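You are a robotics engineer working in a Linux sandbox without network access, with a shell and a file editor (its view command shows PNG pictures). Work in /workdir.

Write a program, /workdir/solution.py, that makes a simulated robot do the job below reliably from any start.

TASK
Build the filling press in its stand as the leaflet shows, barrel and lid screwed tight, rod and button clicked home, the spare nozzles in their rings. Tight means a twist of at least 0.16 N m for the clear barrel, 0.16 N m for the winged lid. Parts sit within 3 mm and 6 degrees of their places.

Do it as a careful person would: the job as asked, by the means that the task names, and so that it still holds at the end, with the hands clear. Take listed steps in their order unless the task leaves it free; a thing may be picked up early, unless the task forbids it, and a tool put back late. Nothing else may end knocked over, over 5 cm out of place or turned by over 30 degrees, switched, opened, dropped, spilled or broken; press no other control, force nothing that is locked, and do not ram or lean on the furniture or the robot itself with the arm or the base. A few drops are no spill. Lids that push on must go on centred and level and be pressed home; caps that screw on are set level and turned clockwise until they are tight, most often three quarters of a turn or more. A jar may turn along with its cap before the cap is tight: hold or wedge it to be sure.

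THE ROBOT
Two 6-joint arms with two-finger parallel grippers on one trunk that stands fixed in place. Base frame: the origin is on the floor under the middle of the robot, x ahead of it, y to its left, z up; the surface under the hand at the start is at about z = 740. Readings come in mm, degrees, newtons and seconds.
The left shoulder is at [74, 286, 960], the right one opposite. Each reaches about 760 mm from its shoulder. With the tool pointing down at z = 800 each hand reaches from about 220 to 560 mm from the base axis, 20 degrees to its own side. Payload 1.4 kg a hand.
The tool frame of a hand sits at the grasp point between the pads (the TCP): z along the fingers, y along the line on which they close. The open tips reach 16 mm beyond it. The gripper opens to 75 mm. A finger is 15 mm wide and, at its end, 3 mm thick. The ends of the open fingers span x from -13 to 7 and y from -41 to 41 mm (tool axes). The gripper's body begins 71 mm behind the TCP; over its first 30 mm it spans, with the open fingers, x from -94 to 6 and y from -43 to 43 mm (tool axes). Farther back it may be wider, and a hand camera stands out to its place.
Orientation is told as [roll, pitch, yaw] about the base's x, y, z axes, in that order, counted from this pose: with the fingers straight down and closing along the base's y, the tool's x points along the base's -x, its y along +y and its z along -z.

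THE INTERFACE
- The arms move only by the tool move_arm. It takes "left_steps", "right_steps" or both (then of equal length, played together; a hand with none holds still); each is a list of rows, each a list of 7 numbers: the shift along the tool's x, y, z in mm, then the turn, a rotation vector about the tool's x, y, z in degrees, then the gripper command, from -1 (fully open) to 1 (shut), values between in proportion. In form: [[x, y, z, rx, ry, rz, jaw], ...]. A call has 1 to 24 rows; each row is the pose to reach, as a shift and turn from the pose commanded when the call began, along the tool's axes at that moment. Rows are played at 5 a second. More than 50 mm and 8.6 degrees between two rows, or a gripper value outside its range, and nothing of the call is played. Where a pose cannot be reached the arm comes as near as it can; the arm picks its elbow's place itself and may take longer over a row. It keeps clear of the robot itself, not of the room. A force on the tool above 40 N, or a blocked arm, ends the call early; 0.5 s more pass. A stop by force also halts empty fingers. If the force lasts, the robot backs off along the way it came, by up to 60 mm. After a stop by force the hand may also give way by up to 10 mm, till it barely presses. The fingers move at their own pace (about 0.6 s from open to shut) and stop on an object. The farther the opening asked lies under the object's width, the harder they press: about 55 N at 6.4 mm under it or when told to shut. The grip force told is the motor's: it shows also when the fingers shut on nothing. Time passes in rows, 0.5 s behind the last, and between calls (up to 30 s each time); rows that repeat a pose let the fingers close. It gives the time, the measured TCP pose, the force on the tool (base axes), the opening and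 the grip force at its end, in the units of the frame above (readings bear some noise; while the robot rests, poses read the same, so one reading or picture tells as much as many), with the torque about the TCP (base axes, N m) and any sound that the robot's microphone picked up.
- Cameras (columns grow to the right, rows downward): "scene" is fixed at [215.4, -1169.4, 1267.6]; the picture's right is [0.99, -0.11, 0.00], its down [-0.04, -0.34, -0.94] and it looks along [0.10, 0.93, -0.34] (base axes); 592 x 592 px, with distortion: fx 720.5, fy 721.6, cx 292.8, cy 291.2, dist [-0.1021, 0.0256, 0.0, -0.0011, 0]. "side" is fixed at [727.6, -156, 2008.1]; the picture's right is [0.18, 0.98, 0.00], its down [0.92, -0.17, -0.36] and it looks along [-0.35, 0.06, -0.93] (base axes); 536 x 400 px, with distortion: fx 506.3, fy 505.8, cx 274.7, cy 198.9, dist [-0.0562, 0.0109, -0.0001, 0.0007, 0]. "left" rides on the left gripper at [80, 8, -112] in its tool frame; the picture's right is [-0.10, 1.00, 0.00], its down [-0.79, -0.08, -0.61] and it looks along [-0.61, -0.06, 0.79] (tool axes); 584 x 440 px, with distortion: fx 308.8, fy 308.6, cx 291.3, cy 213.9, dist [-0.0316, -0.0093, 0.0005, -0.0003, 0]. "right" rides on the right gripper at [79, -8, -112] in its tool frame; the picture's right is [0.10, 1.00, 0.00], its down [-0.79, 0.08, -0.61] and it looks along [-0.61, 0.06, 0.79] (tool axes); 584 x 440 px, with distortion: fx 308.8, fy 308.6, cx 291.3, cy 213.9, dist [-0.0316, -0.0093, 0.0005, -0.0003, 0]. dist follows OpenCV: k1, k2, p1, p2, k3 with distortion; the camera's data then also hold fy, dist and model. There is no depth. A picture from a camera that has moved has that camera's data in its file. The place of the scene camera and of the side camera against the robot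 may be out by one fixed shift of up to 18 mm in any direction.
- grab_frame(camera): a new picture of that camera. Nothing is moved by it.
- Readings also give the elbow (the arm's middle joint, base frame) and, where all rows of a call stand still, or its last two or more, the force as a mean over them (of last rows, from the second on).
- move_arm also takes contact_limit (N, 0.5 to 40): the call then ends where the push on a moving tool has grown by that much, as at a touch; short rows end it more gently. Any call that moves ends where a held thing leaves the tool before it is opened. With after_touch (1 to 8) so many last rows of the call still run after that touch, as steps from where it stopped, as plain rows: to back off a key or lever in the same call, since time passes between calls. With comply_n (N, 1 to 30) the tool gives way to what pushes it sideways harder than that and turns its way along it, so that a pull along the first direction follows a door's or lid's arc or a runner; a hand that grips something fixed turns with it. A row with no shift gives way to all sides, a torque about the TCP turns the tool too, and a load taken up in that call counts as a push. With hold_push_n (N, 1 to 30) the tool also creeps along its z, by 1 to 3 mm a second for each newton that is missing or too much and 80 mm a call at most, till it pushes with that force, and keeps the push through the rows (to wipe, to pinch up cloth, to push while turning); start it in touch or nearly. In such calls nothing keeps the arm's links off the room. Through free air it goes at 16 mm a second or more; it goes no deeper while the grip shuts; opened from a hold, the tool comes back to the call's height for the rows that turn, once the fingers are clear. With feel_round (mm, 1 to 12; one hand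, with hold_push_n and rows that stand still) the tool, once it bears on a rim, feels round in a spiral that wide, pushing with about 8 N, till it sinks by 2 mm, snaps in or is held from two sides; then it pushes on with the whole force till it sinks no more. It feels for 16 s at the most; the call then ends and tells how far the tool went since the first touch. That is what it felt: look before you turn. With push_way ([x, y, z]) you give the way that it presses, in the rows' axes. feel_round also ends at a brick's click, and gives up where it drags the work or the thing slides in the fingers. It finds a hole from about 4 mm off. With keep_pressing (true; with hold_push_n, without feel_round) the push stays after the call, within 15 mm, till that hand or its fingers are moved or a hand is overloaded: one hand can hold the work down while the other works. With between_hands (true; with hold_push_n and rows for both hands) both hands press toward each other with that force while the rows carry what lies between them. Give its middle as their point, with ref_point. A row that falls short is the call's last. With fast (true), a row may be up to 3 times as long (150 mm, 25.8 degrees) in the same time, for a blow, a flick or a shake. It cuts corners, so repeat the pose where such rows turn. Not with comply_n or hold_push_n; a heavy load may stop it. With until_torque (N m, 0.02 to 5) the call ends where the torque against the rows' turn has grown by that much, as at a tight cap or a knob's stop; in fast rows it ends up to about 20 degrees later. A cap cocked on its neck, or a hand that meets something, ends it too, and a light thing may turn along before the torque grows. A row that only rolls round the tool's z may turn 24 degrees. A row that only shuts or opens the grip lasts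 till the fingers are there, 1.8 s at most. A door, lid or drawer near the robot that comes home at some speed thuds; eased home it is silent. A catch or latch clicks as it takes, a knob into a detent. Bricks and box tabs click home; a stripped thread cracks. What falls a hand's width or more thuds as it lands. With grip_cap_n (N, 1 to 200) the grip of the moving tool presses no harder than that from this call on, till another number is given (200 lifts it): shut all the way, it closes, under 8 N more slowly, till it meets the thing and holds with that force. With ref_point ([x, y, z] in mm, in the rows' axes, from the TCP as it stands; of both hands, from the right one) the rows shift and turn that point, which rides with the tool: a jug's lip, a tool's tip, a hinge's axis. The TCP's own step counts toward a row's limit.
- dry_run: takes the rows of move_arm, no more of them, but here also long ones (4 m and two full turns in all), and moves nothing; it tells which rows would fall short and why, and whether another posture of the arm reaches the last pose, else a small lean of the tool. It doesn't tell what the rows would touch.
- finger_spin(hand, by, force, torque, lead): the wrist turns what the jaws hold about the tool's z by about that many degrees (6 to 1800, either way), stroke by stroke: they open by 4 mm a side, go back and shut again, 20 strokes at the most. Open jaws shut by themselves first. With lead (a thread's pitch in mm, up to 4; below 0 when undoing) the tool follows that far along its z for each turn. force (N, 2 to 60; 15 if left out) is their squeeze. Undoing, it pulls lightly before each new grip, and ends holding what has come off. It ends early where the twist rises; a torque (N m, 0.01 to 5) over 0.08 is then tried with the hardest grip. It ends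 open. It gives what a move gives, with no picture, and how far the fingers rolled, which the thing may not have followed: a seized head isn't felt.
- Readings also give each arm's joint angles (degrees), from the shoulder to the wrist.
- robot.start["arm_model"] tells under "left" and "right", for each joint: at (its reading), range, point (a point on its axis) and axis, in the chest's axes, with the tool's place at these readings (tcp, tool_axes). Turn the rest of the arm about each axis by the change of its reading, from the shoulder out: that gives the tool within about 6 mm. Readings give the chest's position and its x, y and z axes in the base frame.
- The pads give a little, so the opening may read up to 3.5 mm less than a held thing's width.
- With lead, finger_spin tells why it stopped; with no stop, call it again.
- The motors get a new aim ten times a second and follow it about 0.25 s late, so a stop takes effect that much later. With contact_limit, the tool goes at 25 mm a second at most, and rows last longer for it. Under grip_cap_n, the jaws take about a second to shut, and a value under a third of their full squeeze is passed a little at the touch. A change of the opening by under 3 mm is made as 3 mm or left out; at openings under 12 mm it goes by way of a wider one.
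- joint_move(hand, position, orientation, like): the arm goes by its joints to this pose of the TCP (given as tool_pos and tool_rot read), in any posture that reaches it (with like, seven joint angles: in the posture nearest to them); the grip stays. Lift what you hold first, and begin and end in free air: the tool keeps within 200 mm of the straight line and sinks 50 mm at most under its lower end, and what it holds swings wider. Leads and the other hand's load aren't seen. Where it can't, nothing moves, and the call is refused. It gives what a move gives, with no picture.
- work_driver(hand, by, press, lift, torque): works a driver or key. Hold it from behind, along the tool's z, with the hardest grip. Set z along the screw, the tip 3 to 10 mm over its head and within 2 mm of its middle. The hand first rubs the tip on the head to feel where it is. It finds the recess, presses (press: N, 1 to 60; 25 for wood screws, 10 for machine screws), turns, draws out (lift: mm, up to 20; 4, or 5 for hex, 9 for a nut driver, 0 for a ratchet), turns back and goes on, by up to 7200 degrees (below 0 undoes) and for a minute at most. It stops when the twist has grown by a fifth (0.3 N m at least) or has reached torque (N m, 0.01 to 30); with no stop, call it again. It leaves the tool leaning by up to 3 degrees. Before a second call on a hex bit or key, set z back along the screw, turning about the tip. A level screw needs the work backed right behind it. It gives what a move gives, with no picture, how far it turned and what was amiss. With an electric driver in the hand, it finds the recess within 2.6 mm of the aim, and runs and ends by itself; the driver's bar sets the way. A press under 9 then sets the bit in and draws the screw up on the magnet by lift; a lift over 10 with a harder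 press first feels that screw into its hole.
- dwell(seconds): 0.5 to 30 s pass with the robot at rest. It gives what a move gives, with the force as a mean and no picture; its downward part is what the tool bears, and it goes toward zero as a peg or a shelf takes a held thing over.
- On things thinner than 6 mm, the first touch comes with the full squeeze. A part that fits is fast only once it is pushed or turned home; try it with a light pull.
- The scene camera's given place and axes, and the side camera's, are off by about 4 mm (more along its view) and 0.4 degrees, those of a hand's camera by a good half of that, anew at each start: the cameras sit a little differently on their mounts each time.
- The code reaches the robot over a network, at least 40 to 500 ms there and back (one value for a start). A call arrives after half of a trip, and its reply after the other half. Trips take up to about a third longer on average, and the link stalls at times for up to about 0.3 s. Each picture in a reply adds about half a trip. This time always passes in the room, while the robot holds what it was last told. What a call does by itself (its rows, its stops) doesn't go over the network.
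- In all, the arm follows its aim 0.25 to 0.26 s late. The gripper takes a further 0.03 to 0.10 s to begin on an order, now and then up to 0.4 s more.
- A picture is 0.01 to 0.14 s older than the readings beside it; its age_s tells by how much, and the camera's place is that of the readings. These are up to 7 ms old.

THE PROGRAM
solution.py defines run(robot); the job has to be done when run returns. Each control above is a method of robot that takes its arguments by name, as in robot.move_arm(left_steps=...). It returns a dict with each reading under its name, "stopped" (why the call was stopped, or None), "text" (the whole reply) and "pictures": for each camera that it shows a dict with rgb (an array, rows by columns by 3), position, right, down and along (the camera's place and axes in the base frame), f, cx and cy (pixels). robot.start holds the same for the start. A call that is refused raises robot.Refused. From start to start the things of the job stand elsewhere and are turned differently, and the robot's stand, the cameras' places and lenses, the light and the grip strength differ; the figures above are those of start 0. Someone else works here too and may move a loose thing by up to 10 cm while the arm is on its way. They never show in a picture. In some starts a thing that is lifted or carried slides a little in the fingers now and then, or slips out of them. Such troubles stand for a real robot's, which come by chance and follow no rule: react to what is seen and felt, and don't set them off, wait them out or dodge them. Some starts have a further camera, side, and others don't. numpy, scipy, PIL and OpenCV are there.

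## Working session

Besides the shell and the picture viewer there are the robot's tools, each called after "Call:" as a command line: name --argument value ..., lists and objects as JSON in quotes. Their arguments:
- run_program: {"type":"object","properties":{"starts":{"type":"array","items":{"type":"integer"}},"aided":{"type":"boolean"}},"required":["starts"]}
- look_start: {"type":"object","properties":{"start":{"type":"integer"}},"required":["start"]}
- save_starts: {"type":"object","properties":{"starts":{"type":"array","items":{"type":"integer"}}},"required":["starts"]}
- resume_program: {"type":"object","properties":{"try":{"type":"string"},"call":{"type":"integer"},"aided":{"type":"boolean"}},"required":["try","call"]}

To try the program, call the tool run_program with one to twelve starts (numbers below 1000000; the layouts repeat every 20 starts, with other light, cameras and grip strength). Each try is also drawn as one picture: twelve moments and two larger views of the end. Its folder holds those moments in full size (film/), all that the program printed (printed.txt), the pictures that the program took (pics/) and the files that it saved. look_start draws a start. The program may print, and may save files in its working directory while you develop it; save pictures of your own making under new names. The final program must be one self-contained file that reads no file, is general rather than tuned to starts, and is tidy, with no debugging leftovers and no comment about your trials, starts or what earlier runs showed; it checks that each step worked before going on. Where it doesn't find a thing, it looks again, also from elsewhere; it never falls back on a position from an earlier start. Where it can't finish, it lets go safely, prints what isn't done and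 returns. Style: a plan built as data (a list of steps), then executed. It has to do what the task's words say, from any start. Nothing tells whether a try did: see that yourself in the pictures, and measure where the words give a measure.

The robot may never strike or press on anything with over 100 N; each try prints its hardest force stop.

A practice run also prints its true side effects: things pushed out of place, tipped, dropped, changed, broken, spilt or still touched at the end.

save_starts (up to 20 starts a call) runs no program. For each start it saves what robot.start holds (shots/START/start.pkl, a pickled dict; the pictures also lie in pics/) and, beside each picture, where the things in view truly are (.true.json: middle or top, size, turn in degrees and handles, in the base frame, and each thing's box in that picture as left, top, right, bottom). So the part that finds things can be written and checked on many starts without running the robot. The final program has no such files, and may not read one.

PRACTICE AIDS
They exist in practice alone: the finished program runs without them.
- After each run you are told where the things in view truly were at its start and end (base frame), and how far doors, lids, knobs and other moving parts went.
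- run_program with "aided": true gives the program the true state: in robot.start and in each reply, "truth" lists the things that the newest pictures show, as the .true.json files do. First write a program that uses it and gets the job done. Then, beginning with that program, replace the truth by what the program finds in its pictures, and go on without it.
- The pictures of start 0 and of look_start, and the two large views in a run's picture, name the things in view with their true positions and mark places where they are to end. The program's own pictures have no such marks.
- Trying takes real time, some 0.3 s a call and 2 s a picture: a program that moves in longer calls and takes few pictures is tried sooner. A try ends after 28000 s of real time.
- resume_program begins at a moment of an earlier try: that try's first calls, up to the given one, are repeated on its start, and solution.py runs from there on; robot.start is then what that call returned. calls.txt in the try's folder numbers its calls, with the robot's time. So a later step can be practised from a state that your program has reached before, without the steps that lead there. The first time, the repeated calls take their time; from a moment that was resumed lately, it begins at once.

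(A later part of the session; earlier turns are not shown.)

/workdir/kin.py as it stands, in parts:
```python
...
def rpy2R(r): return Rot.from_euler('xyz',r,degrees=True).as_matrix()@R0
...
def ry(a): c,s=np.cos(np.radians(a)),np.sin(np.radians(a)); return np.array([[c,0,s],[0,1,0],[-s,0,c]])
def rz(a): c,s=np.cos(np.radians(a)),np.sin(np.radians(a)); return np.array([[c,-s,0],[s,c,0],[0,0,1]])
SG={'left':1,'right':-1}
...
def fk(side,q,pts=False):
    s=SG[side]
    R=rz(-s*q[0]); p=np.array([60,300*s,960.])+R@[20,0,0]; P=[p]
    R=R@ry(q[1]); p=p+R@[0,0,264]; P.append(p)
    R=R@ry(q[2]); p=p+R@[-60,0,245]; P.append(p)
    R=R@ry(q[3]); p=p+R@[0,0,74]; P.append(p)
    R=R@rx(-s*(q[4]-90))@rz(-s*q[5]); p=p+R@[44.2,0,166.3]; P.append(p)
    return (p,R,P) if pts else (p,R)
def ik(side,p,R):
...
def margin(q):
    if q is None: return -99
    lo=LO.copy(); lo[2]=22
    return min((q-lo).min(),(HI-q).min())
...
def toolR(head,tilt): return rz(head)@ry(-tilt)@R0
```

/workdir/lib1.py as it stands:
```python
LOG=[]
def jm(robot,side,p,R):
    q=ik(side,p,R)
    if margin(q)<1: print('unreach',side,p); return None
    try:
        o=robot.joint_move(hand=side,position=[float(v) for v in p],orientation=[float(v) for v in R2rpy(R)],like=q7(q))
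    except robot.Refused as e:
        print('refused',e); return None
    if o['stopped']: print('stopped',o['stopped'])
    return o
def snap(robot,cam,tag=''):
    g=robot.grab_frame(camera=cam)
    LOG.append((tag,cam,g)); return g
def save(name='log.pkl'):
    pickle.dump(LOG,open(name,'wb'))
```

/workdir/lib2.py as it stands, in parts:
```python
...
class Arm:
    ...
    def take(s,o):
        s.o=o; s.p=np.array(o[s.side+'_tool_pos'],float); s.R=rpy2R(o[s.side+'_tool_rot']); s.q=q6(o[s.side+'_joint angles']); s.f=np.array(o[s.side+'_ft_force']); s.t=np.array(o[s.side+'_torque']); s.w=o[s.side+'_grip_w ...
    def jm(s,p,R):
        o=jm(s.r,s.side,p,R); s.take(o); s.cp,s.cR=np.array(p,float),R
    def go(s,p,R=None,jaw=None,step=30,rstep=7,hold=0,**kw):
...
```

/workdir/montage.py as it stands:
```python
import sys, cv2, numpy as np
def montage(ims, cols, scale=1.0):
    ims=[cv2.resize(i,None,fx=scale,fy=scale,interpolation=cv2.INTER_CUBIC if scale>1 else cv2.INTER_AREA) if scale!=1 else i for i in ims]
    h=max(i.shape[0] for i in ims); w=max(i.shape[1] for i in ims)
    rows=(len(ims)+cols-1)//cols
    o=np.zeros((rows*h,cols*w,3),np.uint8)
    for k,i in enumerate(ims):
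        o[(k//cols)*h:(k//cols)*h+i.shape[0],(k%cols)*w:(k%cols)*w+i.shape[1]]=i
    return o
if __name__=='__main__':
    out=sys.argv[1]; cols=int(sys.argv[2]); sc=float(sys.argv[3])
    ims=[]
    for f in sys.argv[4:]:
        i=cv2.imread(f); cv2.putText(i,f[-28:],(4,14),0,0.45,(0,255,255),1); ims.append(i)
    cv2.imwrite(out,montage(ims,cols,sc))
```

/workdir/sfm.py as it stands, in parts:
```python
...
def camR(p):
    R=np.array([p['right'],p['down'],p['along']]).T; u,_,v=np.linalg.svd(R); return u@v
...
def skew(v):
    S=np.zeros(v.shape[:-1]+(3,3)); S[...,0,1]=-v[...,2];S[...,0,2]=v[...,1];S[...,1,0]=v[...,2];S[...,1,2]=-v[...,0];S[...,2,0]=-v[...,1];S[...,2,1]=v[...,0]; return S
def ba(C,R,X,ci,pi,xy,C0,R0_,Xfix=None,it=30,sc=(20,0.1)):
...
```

View /workdir/v/a.png

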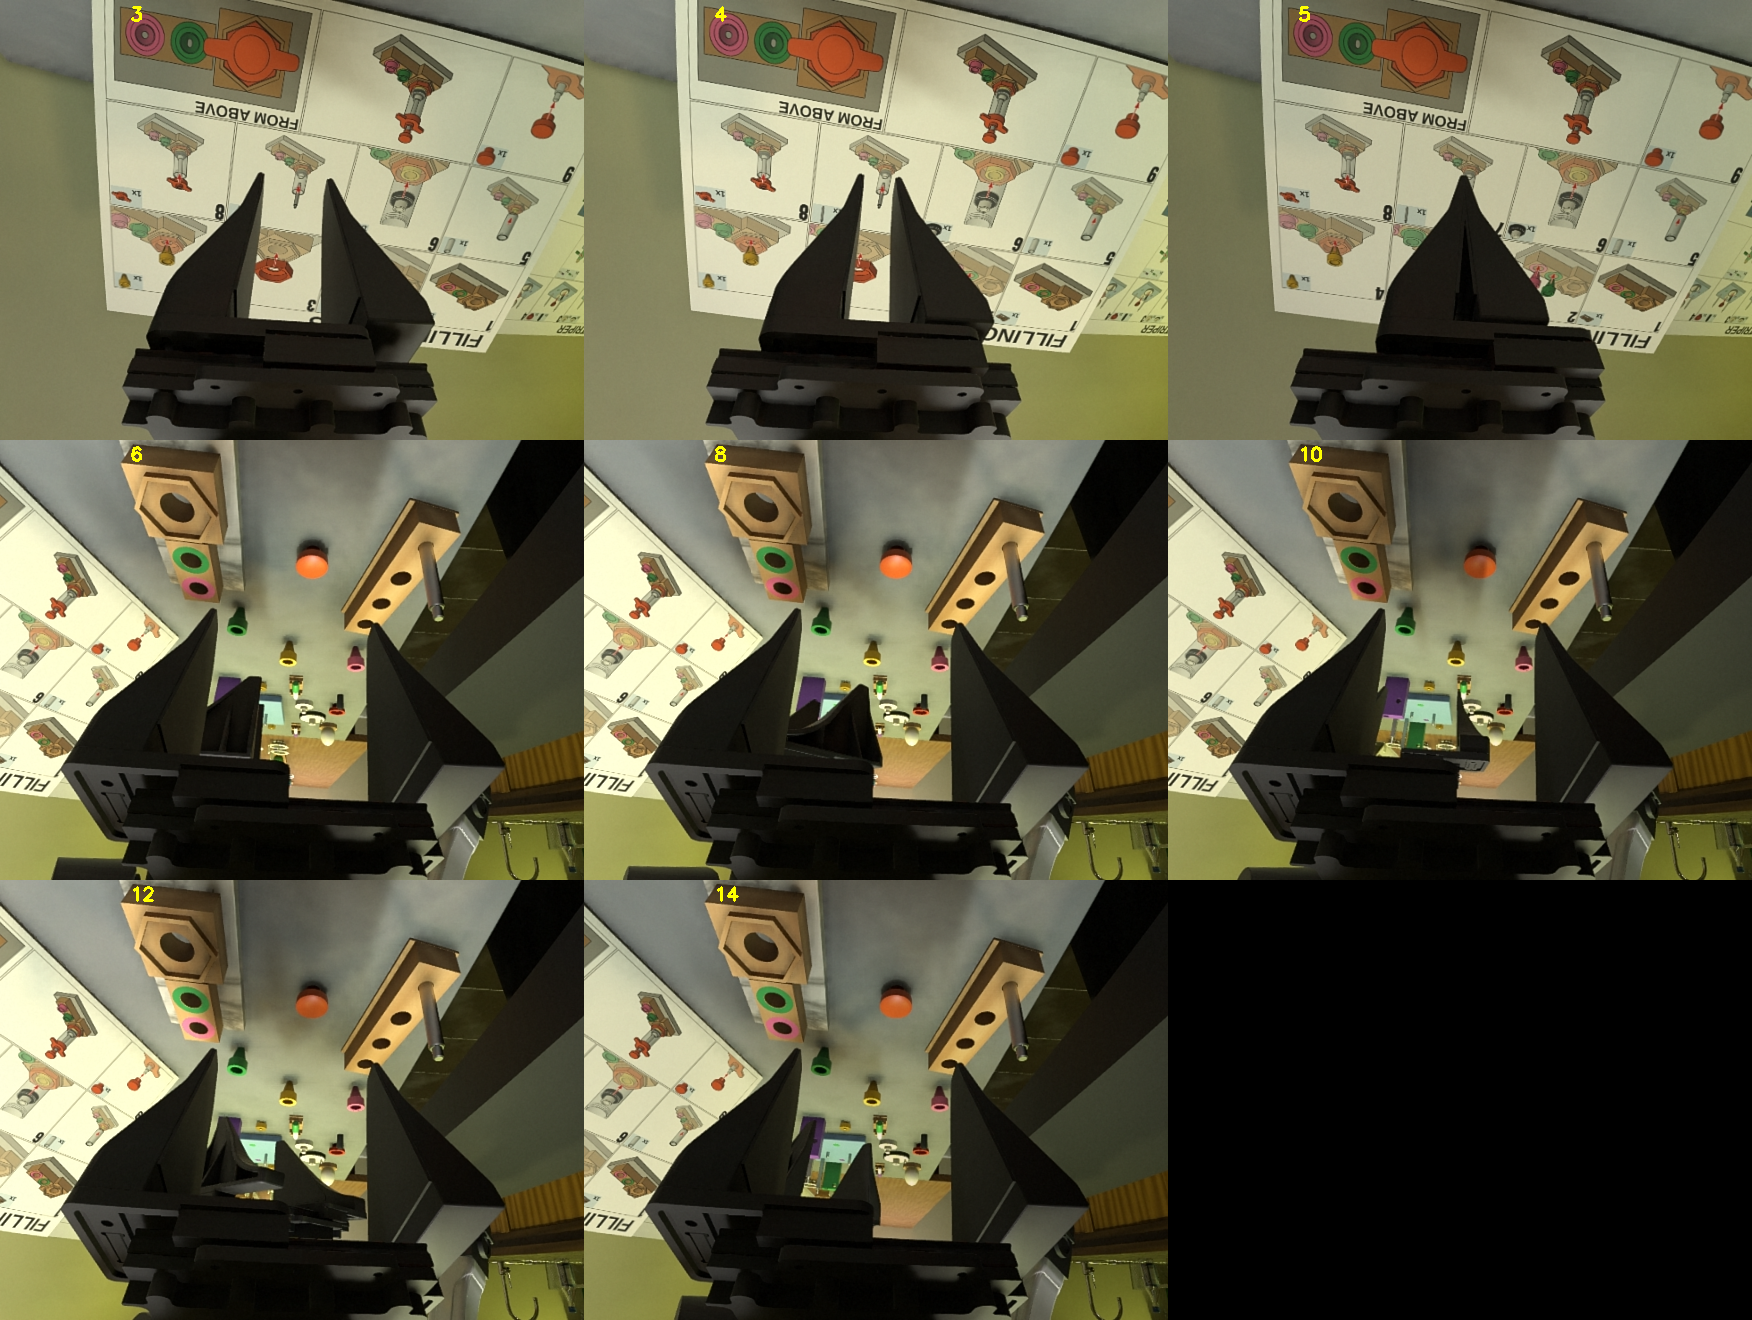

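View /workdir/v/b.png

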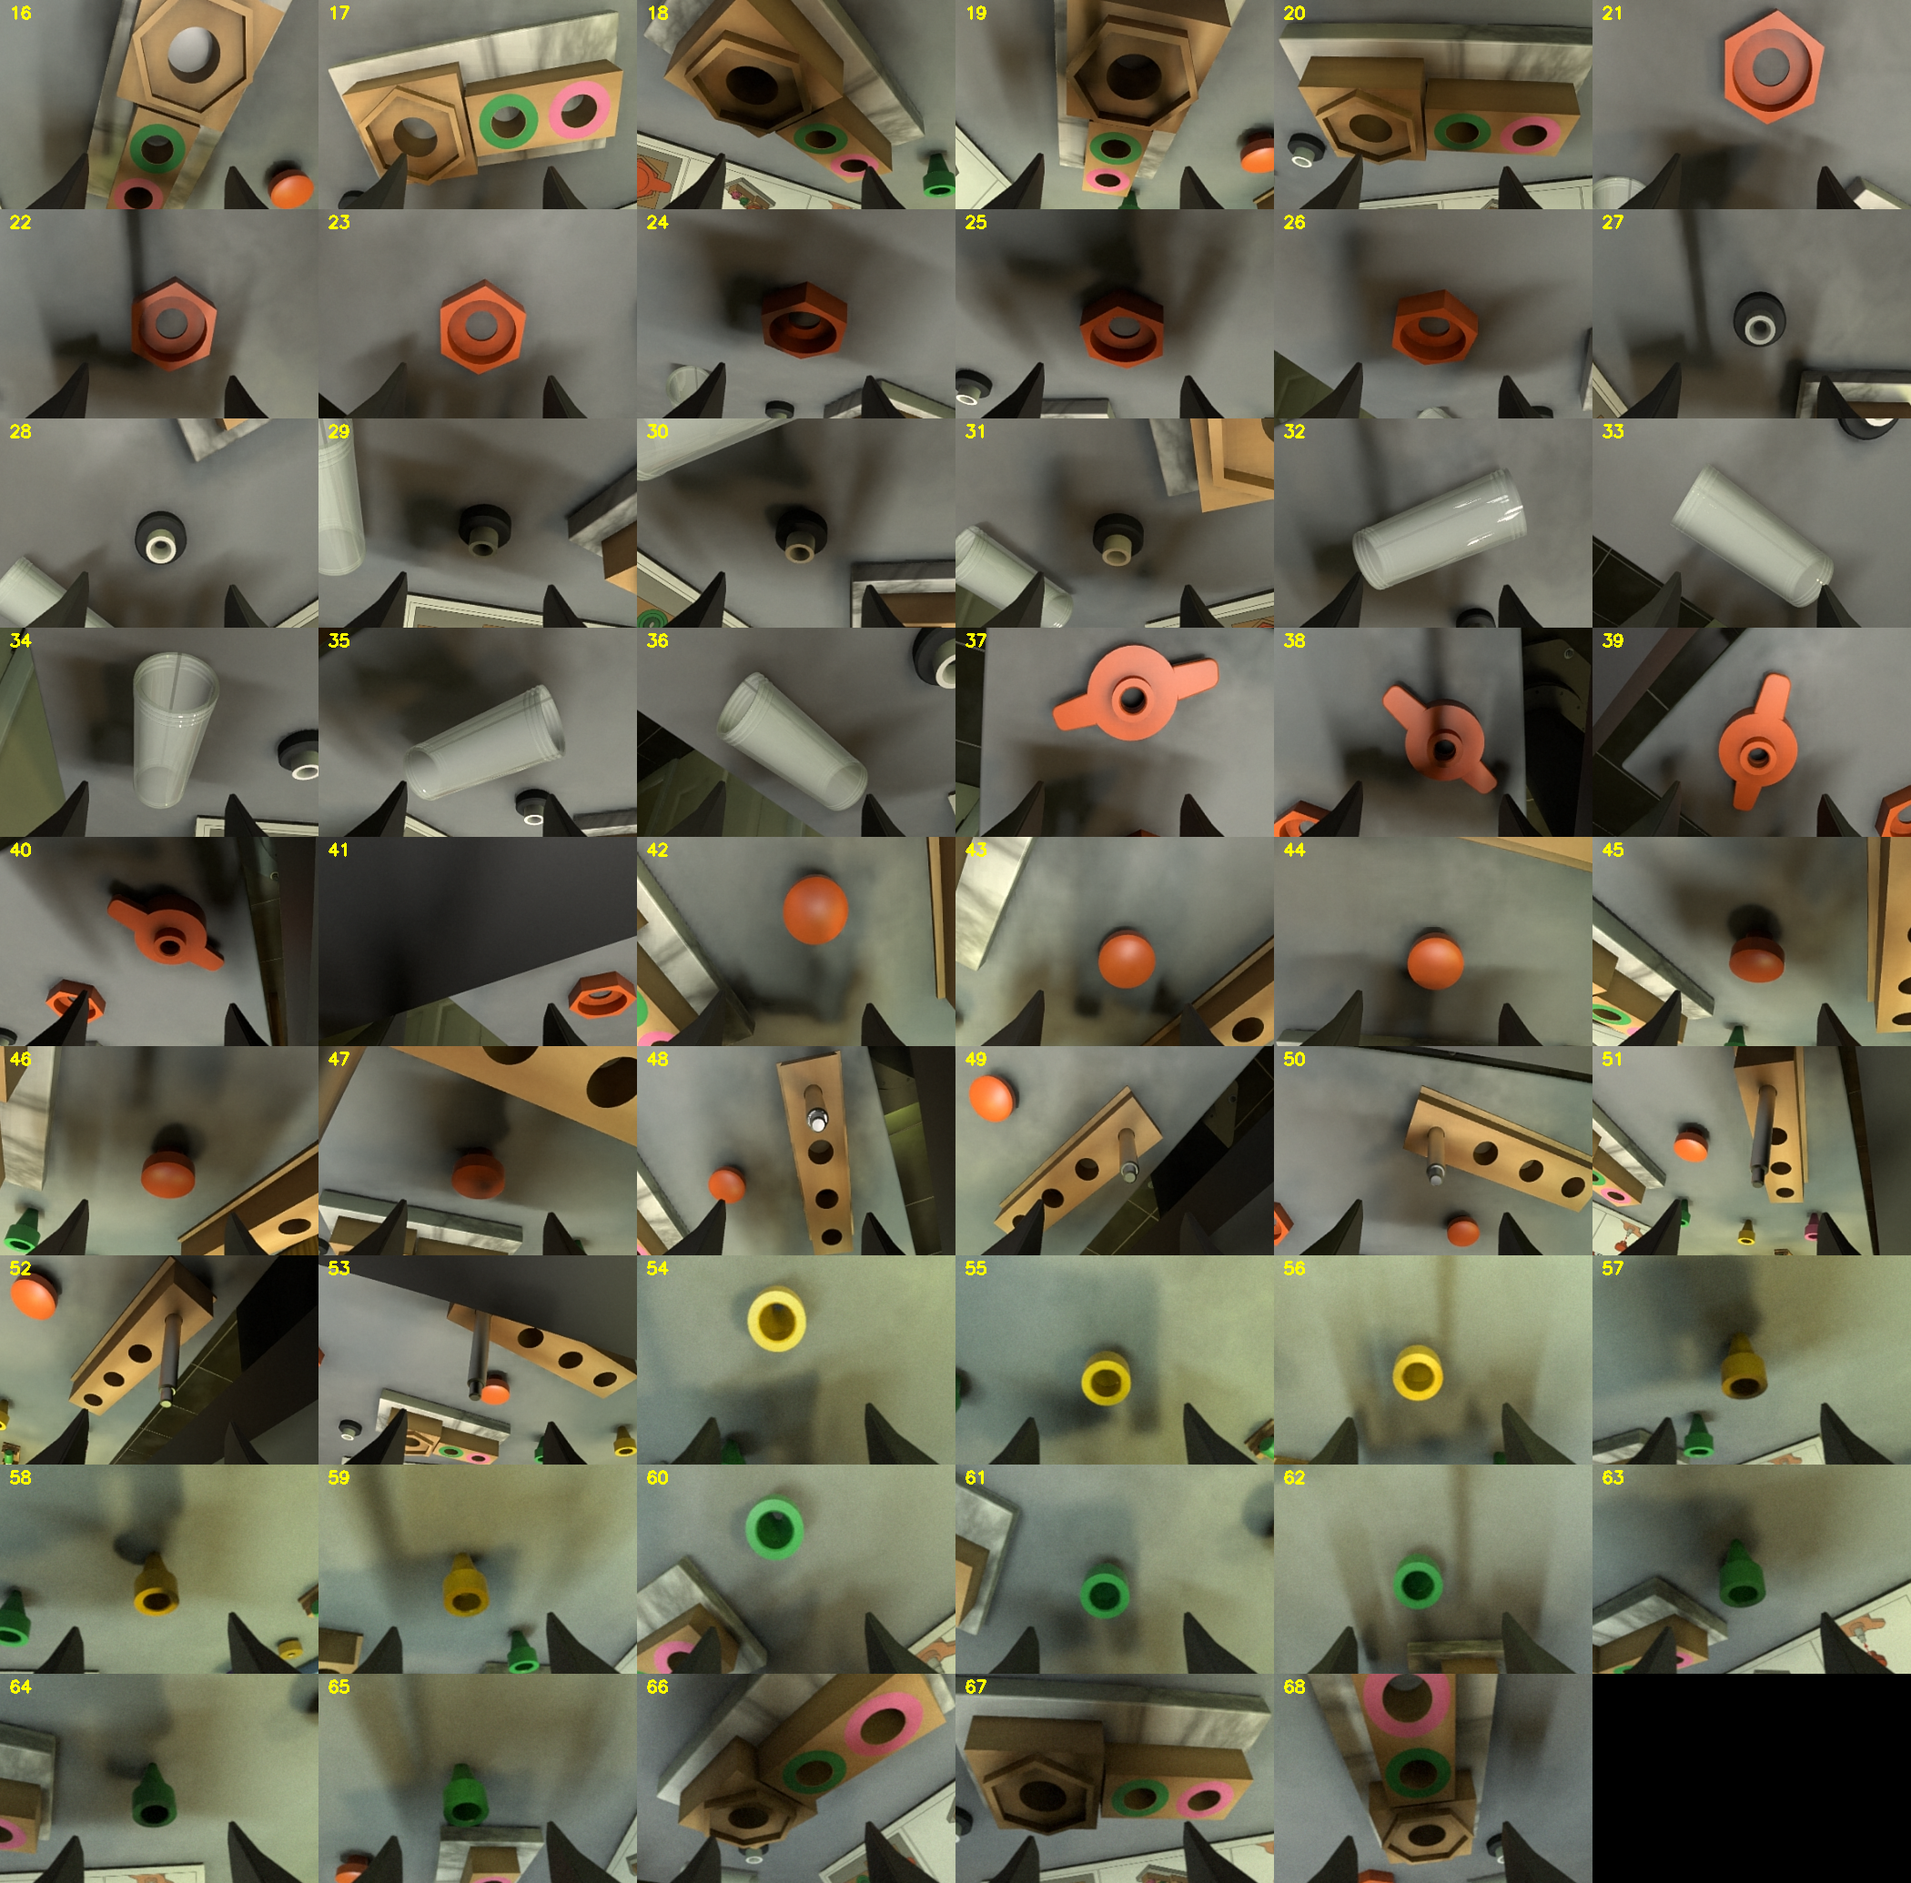

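```bash
cd /workdir; python3 - <<'E'
from sfm import *
np.set_printoptions(linewidth=200,suppress=True,precision=3)
for side in SG:
  M=[];Rs=[]
  for s in range(20):
    st=pickle.load(open(f'shots/{s}/start.pkl','rb')); p=st['pictures'][side]; m=st['arm_model'][side]
    ch=np.array(st['chest position']); Rt=np.array(m['tool_axes']).T; tp=np.array(m['tcp'])+[0,0,960]
    M.append(Rt.T@(p['position']-tp)); Rs.append(Rt.T@camR(p))
    if s<4: print(p['f'],p['fy'],p['cx'],p['cy'],p['dist'])
  r=Rot.from_matrix(Rs); print(side,np.mean(M,0),np.std(M,0),np.std((r*r.mean().inv()).as_rotvec(degrees=True),axis=0)); print(r.mean().as_matrix().T)
  print(np.array(M)[:6])
E
```

```text
308.8 308.6 291.3 213.9 [-0.032 -0.009  0.001 -0.     0.   ]
308.8 308.6 291.3 213.9 [-0.032 -0.009  0.001 -0.     0.   ]
308.8 308.6 291.3 213.9 [-0.032 -0.009  0.001 -0.     0.   ]
308.8 308.6 291.3 213.9 [-0.032 -0.009  0.001 -0.     0.   ]
left [  79.259    7.869 -112.806] [0.42  0.511 0.181] [0.042 0.045 0.051]
[[-0.098  0.995 -0.   ]
 [-0.787 -0.077 -0.612]
 [-0.609 -0.06   0.791]]
[[  79.506    7.28  -112.684]
 [  79.904    7.512 -112.889]
 [  79.977    7.18  -112.562]
 [  79.377    7.167 -112.914]
 [  79.037    7.    -112.776]
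 [  78.882    8.018 -112.764]]
308.8 308.6 291.3 213.9 [-0.032 -0.009  0.001 -0.     0.   ]
308.8 308.6 291.3 213.9 [-0.032 -0.009  0.001 -0.     0.   ]
308.8 308.6 291.3 213.9 [-0.032 -0.009  0.001 -0.     0.   ]
308.8 308.6 291.3 213.9 [-0.032 -0.009  0.001 -0.     0.   ]
right [  79.342   -7.814 -111.626] [0.502 0.493 0.088] [0.039 0.042 0.051]
[[ 0.097  0.995 -0.   ]
 [-0.787  0.077 -0.612]
 [-0.609  0.06   0.791]]
[[  79.752   -8.251 -111.762]
 [  80.233   -8.043 -111.642]
 [  80.143   -8.406 -111.62 ]
 [  79.987   -8.546 -111.475]
 [  79.549   -8.569 -111.664]
 [  78.87    -7.929 -111.521]]
```

```bash
cd /workdir; cat > t3.py <<'E'
from sfm import *
import sys
np.set_printoptions(linewidth=200,suppress=True,precision=2)
def rm(v): return Rot.from_rotvec(v,degrees=True).as_matrix()
def rv(R): return Rot.from_matrix(R).as_rotvec(degrees=True)
d=sys.argv[1]
L=pickle.load(open(d+'/log.pkl','rb'))
P=[g['pictures'][c] for o,c,g in L]
C,R,X,ci,pi,xy,e=pickle.load(open(d+'/ba.pkl','rb'))
ok=e<1.5; ci,pi,xy=ci[ok],pi[ok],xy[ok]
TP=np.array([o[c+'_tool_pos'] for o,c,g in L]); TR=np.array([rpy2R(o[c+'_tool_rot']) for o,c,g in L])
mount={};Q=np.zeros((len(L),6))
for s in SG:
    I=[i for i in range(len(L)) if L[i][1]==s]
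    A=np.concatenate([np.c_[TR[i],np.eye(3)] for i in I]); b=np.concatenate([P[i]['position']-TP[i] for i in I])
    x=np.linalg.lstsq(A,b,rcond=None)[0]; print(s,x,(A@x-b).std())
    mR=Rot.from_matrix([TR[i].T@camR(P[i]) for i in I]).mean().as_matrix(); mount[s]=(x[:3],mR)
    for i in I:
        Rt=camR(P[i])@mR.T; Q[i]=ik(s,P[i]['position']-x[3:]-Rt@x[:3],Rt)
def grav(s,q):
    p,Rt,Pp=fk(s,q,True); a=rz(-SG[s]*q[0]); 
    ms=[(0.5*(Pp[0]+Pp[1]),1.2),(0.5*(Pp[1]+Pp[2]),1.0),(0.5*(Pp[2]+Pp[3]),0.45),(Pp[3]+Rt[:,2]*50,0.9)]
    ax=a[:,1]; t=[0]
    for k in range(3): t.append(sum(np.cross(c-Pp[k],[0,0,-9.81e-3*m])@ax for c,m in ms[k:]))
    ax5=-SG[s]*(a@ry(q[1]+q[2]+q[3]))[:,0]
    t.append(np.cross(ms[3][0]-Pp[3],[0,0,-9.81e-3*.9])@ax5); t.append(0)
    return np.array(t)
G=np.array([grav(l[1],q) for l,q in zip(L,Q)]); G0=G-G.mean(0)
MV=np.sign(np.diff(Q,axis=0,prepend=Q[:1]))
NP=24
def pose(i,y,dq):
    s=L[i][1]
    p,Rt=fk(s,Q[i]+y[:6]+y[12:18]*G0[i]+y[18:24]*MV[i]+dq)
    return p+Rt@(mount[s][0]+y[6:9]),Rt@rm(y[9:12])@mount[s][1]
def solve(sig,sd,X,it=10):
    N=len(L); th=np.zeros(2*NP+6*N); X=X.copy(); S=np.r_[sig,sig,np.tile(sd,N)]
    for k in range(it):
        A=np.zeros((6*N,len(th))); Cc=np.zeros((N,3)); Rc=np.zeros((N,3,3))
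        for i in range(N):
            o=NP*(L[i][1]=='left'); idx=np.r_[o:o+NP,2*NP+6*i:2*NP+6*i+6]; y=th[idx]
            Cc[i],Rc[i]=pose(i,y[:NP],y[NP:])
            for j in range(NP):
                if 12<=j<18: A[6*i:6*i+6,idx[j]]=A[6*i:6*i+6,idx[j-12]]*G0[i,j-12]; continue
                if 18<=j: A[6*i:6*i+6,idx[j]]=A[6*i:6*i+6,idx[j-18]]*MV[i,j-18]; continue
                z=y.copy(); z[j]+=.01; c2,r2=pose(i,z[:NP],z[NP:]); A[6*i:6*i+6,idx[j]]=np.r_[c2-Cc[i],np.radians(rv(r2@Rc[i].T))]/.01
            A[6*i:6*i+6,idx[NP:]]=A[6*i:6*i+6,idx[:6]]
        dd=X[pi]-Cc[ci]; Y=np.einsum('nji,nj->ni',Rc[ci],dd); z=np.maximum(Y[:,2],20)
        r=(Y[:,:2]/z[:,None]-xy)*308; e=np.linalg.norm(r,axis=1)
        c=max(0.6,30*0.4**k); w=1/np.sqrt(1+(e/c)**2)/0.4
        Jp=np.zeros((len(z),2,3)); Jp[:,0,0]=Jp[:,1,1]=308/z; Jp[:,:,2]=-308*Y[:,:2]/z[:,None]**2
        JX=Jp@Rc[ci].transpose(0,2,1)*w[:,None,None]; JC=np.concatenate([-JX,JX@skew(dd)],2); rw=r*w[:,None]
        V=np.zeros((len(X),3,3))+1e-6*np.eye(3); np.add.at(V,pi,JX.transpose(0,2,1)@JX); gx=np.zeros((len(X),3)); np.add.at(gx,pi,np.einsum('nij,ni->nj',JX,rw))
        U=np.zeros((N,6,6)); np.add.at(U,ci,JC.transpose(0,2,1)@JC); gc=np.zeros((N,6)); np.add.at(gc,ci,np.einsum('nij,ni->nj',JC,rw))
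        W=np.zeros((N,6,len(X),3)); W[ci,:,pi]=JC.transpose(0,2,1)@JX; Vi=np.linalg.inv(V)
        WV=np.einsum('apj,pjk->apk',W.reshape(6*N,-1,3),Vi).reshape(6*N,-1); W=W.reshape(6*N,-1)
        import scipy.linalg as sl
        H=sl.block_diag(*U)-WV@W.T; g=gc.ravel()-WV@gx.ravel()
        Ht=A.T@H@A+np.diag(1/S**2)
        dt=-np.linalg.solve(Ht,A.T@g+th/S**2); th+=dt
        X-=np.einsum('pij,pj->pi',Vi,gx+(W.T@(A@dt)).reshape(-1,3))
    n=np.bincount(ci,minlength=N)
    print('median',np.median(e).round(3),'cost',np.log1p((e/.6)**2).sum().round(1),'dq rms',th[2*NP:].reshape(-1,6)[n>60].std(0))
    sdv=np.sqrt(np.diag(np.linalg.inv(Ht)))
    print(th[:NP]);print(th[NP:2*NP]); print('sd',sdv[:NP])
    return th,X,Cc,Rc
base=[1,1,1,3,3,3,2.3,2.3,2.3,.25,.25,.25]
for g,b,sd in ((1e-4,1e-4,1e-4),(2,1e-4,1e-4),(2,.3,1e-4),(2,.3,.1)):
    print(g,b,sd); th,X2,Cc,Rc=solve(np.r_[base,[g]*6,[b]*6],[sd]*6,X)
pickle.dump((th,X2,Cc,Rc),open(d+'/ba2.pkl','wb'))
E
python3 t3.py runs/006_start0;python3 t3.py runs/006_start19
```

```text
left [  79.44    7.76 -112.02   -0.08   -0.49    0.57] 0.18523487052998935
right [  79.56   -7.83 -111.84   -0.23   -0.45   -0.11] 0.14962473740856685
0.0001 0.0001 0.0001
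median 0.647 cost 9771.0 dq rms [0. 0. 0. 0. 0. 0.]
[ 0.17  1.61 -1.07  0.07  0.85 -4.61  1.9  -0.94 -5.59  0.12  0.01 -0.01  0.   -0.    0.    0.    0.    0.   -0.   -0.    0.   -0.   -0.   -0.  ]
[ 0.59  0.79 -0.04 -1.34  0.25 -3.03 -4.86  1.54  1.28  0.01 -0.11 -0.03  0.   -0.    0.    0.   -0.    0.   -0.   -0.    0.   -0.    0.   -0.  ]
sd [0.01 0.02 0.03 0.03 0.01 0.24 0.07 0.53 0.08 0.01 0.01 0.24 0.   0.   0.   0.   0.   0.   0.   0.   0.   0.   0.   0.  ]
2 0.0001 0.0001
median 0.609 cost 9338.2 dq rms [0. 0. 0. 0. 0. 0.]
[ 0.22  2.08 -1.37 -0.02  0.84 -4.68  2.81 -1.23 -1.03  0.09 -0.08 -0.01  0.   -0.03  0.08  0.42  1.07  0.   -0.   -0.    0.   -0.   -0.   -0.  ]
[ 0.4   1.01  0.1  -1.57  0.23 -2.99 -4.33  1.44  5.01 -0.02 -0.16 -0.02  0.   -0.   -0.05  0.5   1.01  0.   -0.   -0.    0.   -0.    0.   -0.  ]
sd [0.01 0.03 0.04 0.04 0.01 0.24 0.07 0.54 0.15 0.01 0.01 0.24 2.   0.   0.02 0.03 0.05 2.   0.   0.   0.   0.   0.   0.  ]
2 0.3 0.0001
median 0.554 cost 8580.2 dq rms [0. 0. 0. 0. 0. 0.]
[ 0.22  2.23 -1.4  -0.16  0.83 -4.64  2.2  -1.18 -2.47  0.08 -0.05 -0.01  0.   -0.02  0.05  0.34  0.63  0.   -0.07 -0.04 -0.01 -0.02  0.01 -0.08]
[ 0.37  0.95  0.09 -1.56  0.24 -3.02 -4.99  1.12  5.03 -0.02 -0.11 -0.02  0.    0.01  0.04  0.41  1.24  0.   -0.05 -0.03 -0.    0.01  0.03 -0.02]
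sd [0.01 0.03 0.04 0.04 0.01 0.24 0.08 0.54 0.16 0.01 0.01 0.24 2.   0.   0.02 0.03 0.05 2.   0.   0.   0.   0.   0.   0.  ]
2 0.3 0.1
median 0.271 cost 3523.0 dq rms [0.1  0.06 0.06 0.06 0.09 0.06]
[ 0.15  1.65 -1.05  0.35  0.71 -4.43  1.94 -1.03 -0.51  0.12 -0.18 -0.01  0.    0.04  0.13  0.34  1.53  0.    0.    0.02  0.11 -0.   -0.03 -0.01]
[ 0.58  0.99  0.35 -1.8   0.25 -2.91 -4.46  0.96  4.52 -0.13 -0.09 -0.01  0.    0.03  0.24  0.11  0.53  0.   -0.03 -0.02  0.02  0.03 -0.03 -0.01]
sd [0.04 0.08 0.14 0.14 0.06 0.25 0.21 0.55 0.37 0.04 0.04 0.24 2.   0.02 0.15 0.15 0.25 2.   0.02 0.03 0.03 0.03 0.02 0.02]
left [  79.48    7.74 -111.91    0.71    0.33    1.05] 0.16962469229914234
right [  79.54   -7.82 -111.78    0.78    0.02   -0.2 ] 0.1782139495413051
0.0001 0.0001 0.0001
median 0.656 cost 9563.1 dq rms [0. 0. 0. 0. 0. 0.]
[-2.26  1.58 -1.01  5.67 -2.03 -0.17  0.73  0.68 -6.15  0.08 -0.01 -0.02  0.    0.    0.    0.   -0.    0.   -0.   -0.    0.   -0.   -0.   -0.  ]
[ 1.6   1.11 -0.47  1.17  0.43 -0.95 -2.09  2.06 -5.39  0.26 -0.18 -0.05  0.    0.    0.    0.    0.    0.   -0.   -0.    0.   -0.   -0.    0.  ]
sd [0.01 0.02 0.03 0.03 0.01 0.24 0.06 0.53 0.08 0.01 0.01 0.24 0.   0.   0.   0.   0.   0.   0.   0.   0.   0.   0.   0.  ]
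2 0.0001 0.0001
median 0.609 cost 8656.7 dq rms [0. 0. 0. 0. 0. 0.]
[-2.06  1.02 -1.01  6.11 -2.02 -0.16  0.74  0.97  0.84  0.15 -0.12 -0.03  0.    0.04  0.09  0.83  1.72  0.   -0.   -0.    0.   -0.   -0.   -0.  ]
[ 1.64  0.47 -0.04  1.39  0.41 -0.92 -2.14  1.97 -0.67  0.22 -0.24 -0.05  0.    0.06 -0.06  0.63  1.63  0.   -0.   -0.    0.   -0.   -0.   -0.  ]
sd [0.01 0.03 0.04 0.04 0.01 0.24 0.06 0.53 0.15 0.01 0.01 0.24 2.   0.   0.02 0.03 0.05 2.   0.   0.   0.   0.   0.   0.  ]
2 0.3 0.0001
median 0.56 cost 8032.0 dq rms [0. 0. 0. 0. 0. 0.]
[-2.11  1.13 -0.76  5.77 -2.04 -0.15  0.14  0.82  0.43  0.15 -0.06 -0.02  0.    0.06 -0.    0.96  1.39  0.   -0.03 -0.1  -0.06 -0.   -0.03 -0.09]
[ 1.65  0.6   0.    1.22  0.42 -0.91 -2.52  1.53 -0.24  0.18 -0.19 -0.04  0.    0.06  0.01  0.6   1.58  0.   -0.05 -0.02  0.01  0.01 -0.02 -0.01]
sd [0.01 0.03 0.04 0.04 0.01 0.24 0.06 0.53 0.14 0.01 0.01 0.24 2.   0.   0.02 0.03 0.05 2.   0.   0.   0.   0.   0.   0.  ]
2 0.3 0.1
median 0.289 cost 3485.6 dq rms [0.09 0.06 0.05 0.07 0.05 0.05]
[-2.08  0.46 -0.21  5.62 -1.8  -0.15  0.91  0.98 -1.38  0.12 -0.09 -0.03  0.    0.03  0.11  0.94  1.14  0.    0.02 -0.06 -0.09  0.01 -0.04 -0.03]
[ 1.56  0.18  0.06  1.49  0.25 -0.94 -2.1   0.99 -2.32  0.07 -0.26 -0.02  0.    0.06 -0.07  0.38  1.4   0.   -0.02 -0.04 -0.03 -0.03 -0.02 -0.01]
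sd [0.04 0.08 0.14 0.14 0.06 0.25 0.21 0.54 0.37 0.04 0.04 0.24 2.   0.02 0.15 0.15 0.24 2.   0.02 0.03 0.03 0.03 0.02 0.02]
```

```bash
cd /workdir; cat kin.py lib1.py lib2.py > solution.py; cat >> solution.py <<'E'
def run(robot):
    L=Arm(robot,'left'); A=Arm(robot,'right')
    L.jm([300,330,1000],toolR(0,0))
    T={t['name']:np.array(t['centre']) for t in robot.start['truth']}
    def view(X,n,p,hd,t):
        p=np.array(p,float); R=toolR(hd,t)
        if margin(ik(X.side,p,R))<2 or margin(ik(X.side,p+[0,0,110],R))<2: print('no',n); return
        X.jm(p+[0,0,110],R); X.go(p,R,step=20); X.take(robot.dwell(seconds=1)); snap(robot,X.side,X.o); LOG[-1][2]['name']=n; X.go(p+[0,0,110],R)
    view(A,'piston',[520,-180,792],10,42)
    view(A,'clear barrel',[520,-270,812],-20,45)
    view(A,'clear barrel',[520,-270,812],50,35)
    view(A,'nozzle ring',[365,-215,788],30,42)
    view(A,'thumb button',[335,0,792],70,45)
    view(A,'thumb button',[340,10,790],60,55)
    view(A,'press stand',[450,-80,820],10,45)
    view(A,'press stand',[450,-10,820],10,45)
    view(A,'press stand',[440,-70,820],70,45)
    view(A,'winged lid',[235,-270,795],70,38)
    view(A,'winged lid',[235,-290,795],-70,38)
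    view(A,'plunger rod',[235,-30,880],80,45)
    A.jm([300,-330,1000],toolR(0,0))
    view(L,'yellow nozzle',[370,180,802],-50,48)
    view(L,'green nozzle',[440,100,802],-10,52)
    view(L,'press stand',[455,-10,820],-50,48)
    save()
E
```

```text
(no output)
```

Call:
run_program --starts '[0]' --aided true

```text
start 0: the program ran to its end; ended at 97 s after 77 calls; force stops 0; side effects: none; picture: runs/011_start0/film.png
truly, at the start (base frame, mm): press stand middle [446.0, -48.0, 765.0], turned 84.0 degrees; nozzle ring middle [353.0, -226.0, 747.0], turned -128.0 degrees; pink nozzle middle [250.0, 192.0, 759.0], turned -4.0 degrees; yellow nozzle middle [358.0, 189.0, 759.0], turned 24.0 degrees; green nozzle middle [426.0, 105.0, 759.0], turned -93.0 degrees; piston middle [510.0, -185.0, 751.0], turned -85.0 degrees; clear barrel middle [517.0, -280.0, 760.0], turned -174.0 degrees; plunger rod middle [227.0, -50.0, 798.0], turned -103.0 degrees; winged lid middle [230.0, -279.0, 751.0], turned 124.0 degrees; thumb button middle [329.0, -7.0, 752.0], turned 128.0 degrees; drying block middle [242.0, 14.0, 756.0], turned -103.0 degrees; green felt pen middle [347.0, 364.0, 758.0], turned -90.0 degrees; leaflet middle [689.0, 11.0, 873.0], turned -76.0 degrees; pen rest middle [347.0, 359.0, 749.0], turned -90.0 degrees; thumb nut middle [422.0, 370.0, 747.0], turned -90.0 degrees; crank handle middle [247.0, 410.0, 756.0], turned -90.0 degrees
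truly, at the end (base frame, mm): press stand middle [446.0, -48.0, 765.0], turned 84.0 degrees; nozzle ring middle [353.0, -226.0, 747.0], turned -128.0 degrees; pink nozzle middle [250.0, 192.0, 759.0], turned -4.0 degrees; yellow nozzle middle [358.0, 189.0, 759.0], turned 24.0 degrees; green nozzle middle [426.0, 105.0, 759.0], turned -93.0 degrees; piston middle [510.0, -185.0, 751.0], turned -85.0 degrees; clear barrel middle [517.0, -280.0, 760.0], turned -174.0 degrees; plunger rod middle [227.0, -50.0, 798.0], turned -103.0 degrees; winged lid middle [230.0, -279.0, 751.0], turned 124.0 degrees; thumb button middle [345.0, -103.0, 752.0], turned 133.0 degrees; leaflet middle [689.0, 11.0, 873.0], turned -76.0 degrees; drying block middle [242.0, 14.0, 756.0], turned -103.0 degrees; purple pen holder middle [490.0, 365.0, 782.0], turned -90.0 degrees; green felt pen middle [347.0, 364.0, 758.0], turned -90.0 degrees; thumb nut middle [422.0, 370.0, 747.0], turned -90.0 degrees; pen rest middle [347.0, 359.0, 749.0], turned -90.0 degrees
```

```bash
cd /workdir; python3 - <<'E'
import cv2,pickle
from montage import *
L=pickle.load(open('runs/011_start0/log.pkl','rb'))
ims=[]
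for k,(o,c,g) in enumerate(L):
    im=g['pictures'][c]['rgb'][:,:,::-1][0:180,170:410]; im=(255*(im/255.)**0.7).astype(np.uint8); im=cv2.resize(cv2.rotate(im,cv2.ROTATE_180),None,fx=2,fy=2,interpolation=cv2.INTER_CUBIC); cv2.putText(im,str(k),(10,20),0,0.6,(0,255,255),2); ims.append(im)
cv2.imwrite('v/a.png',montage(ims,4))
E
```

```text
(no output)
```

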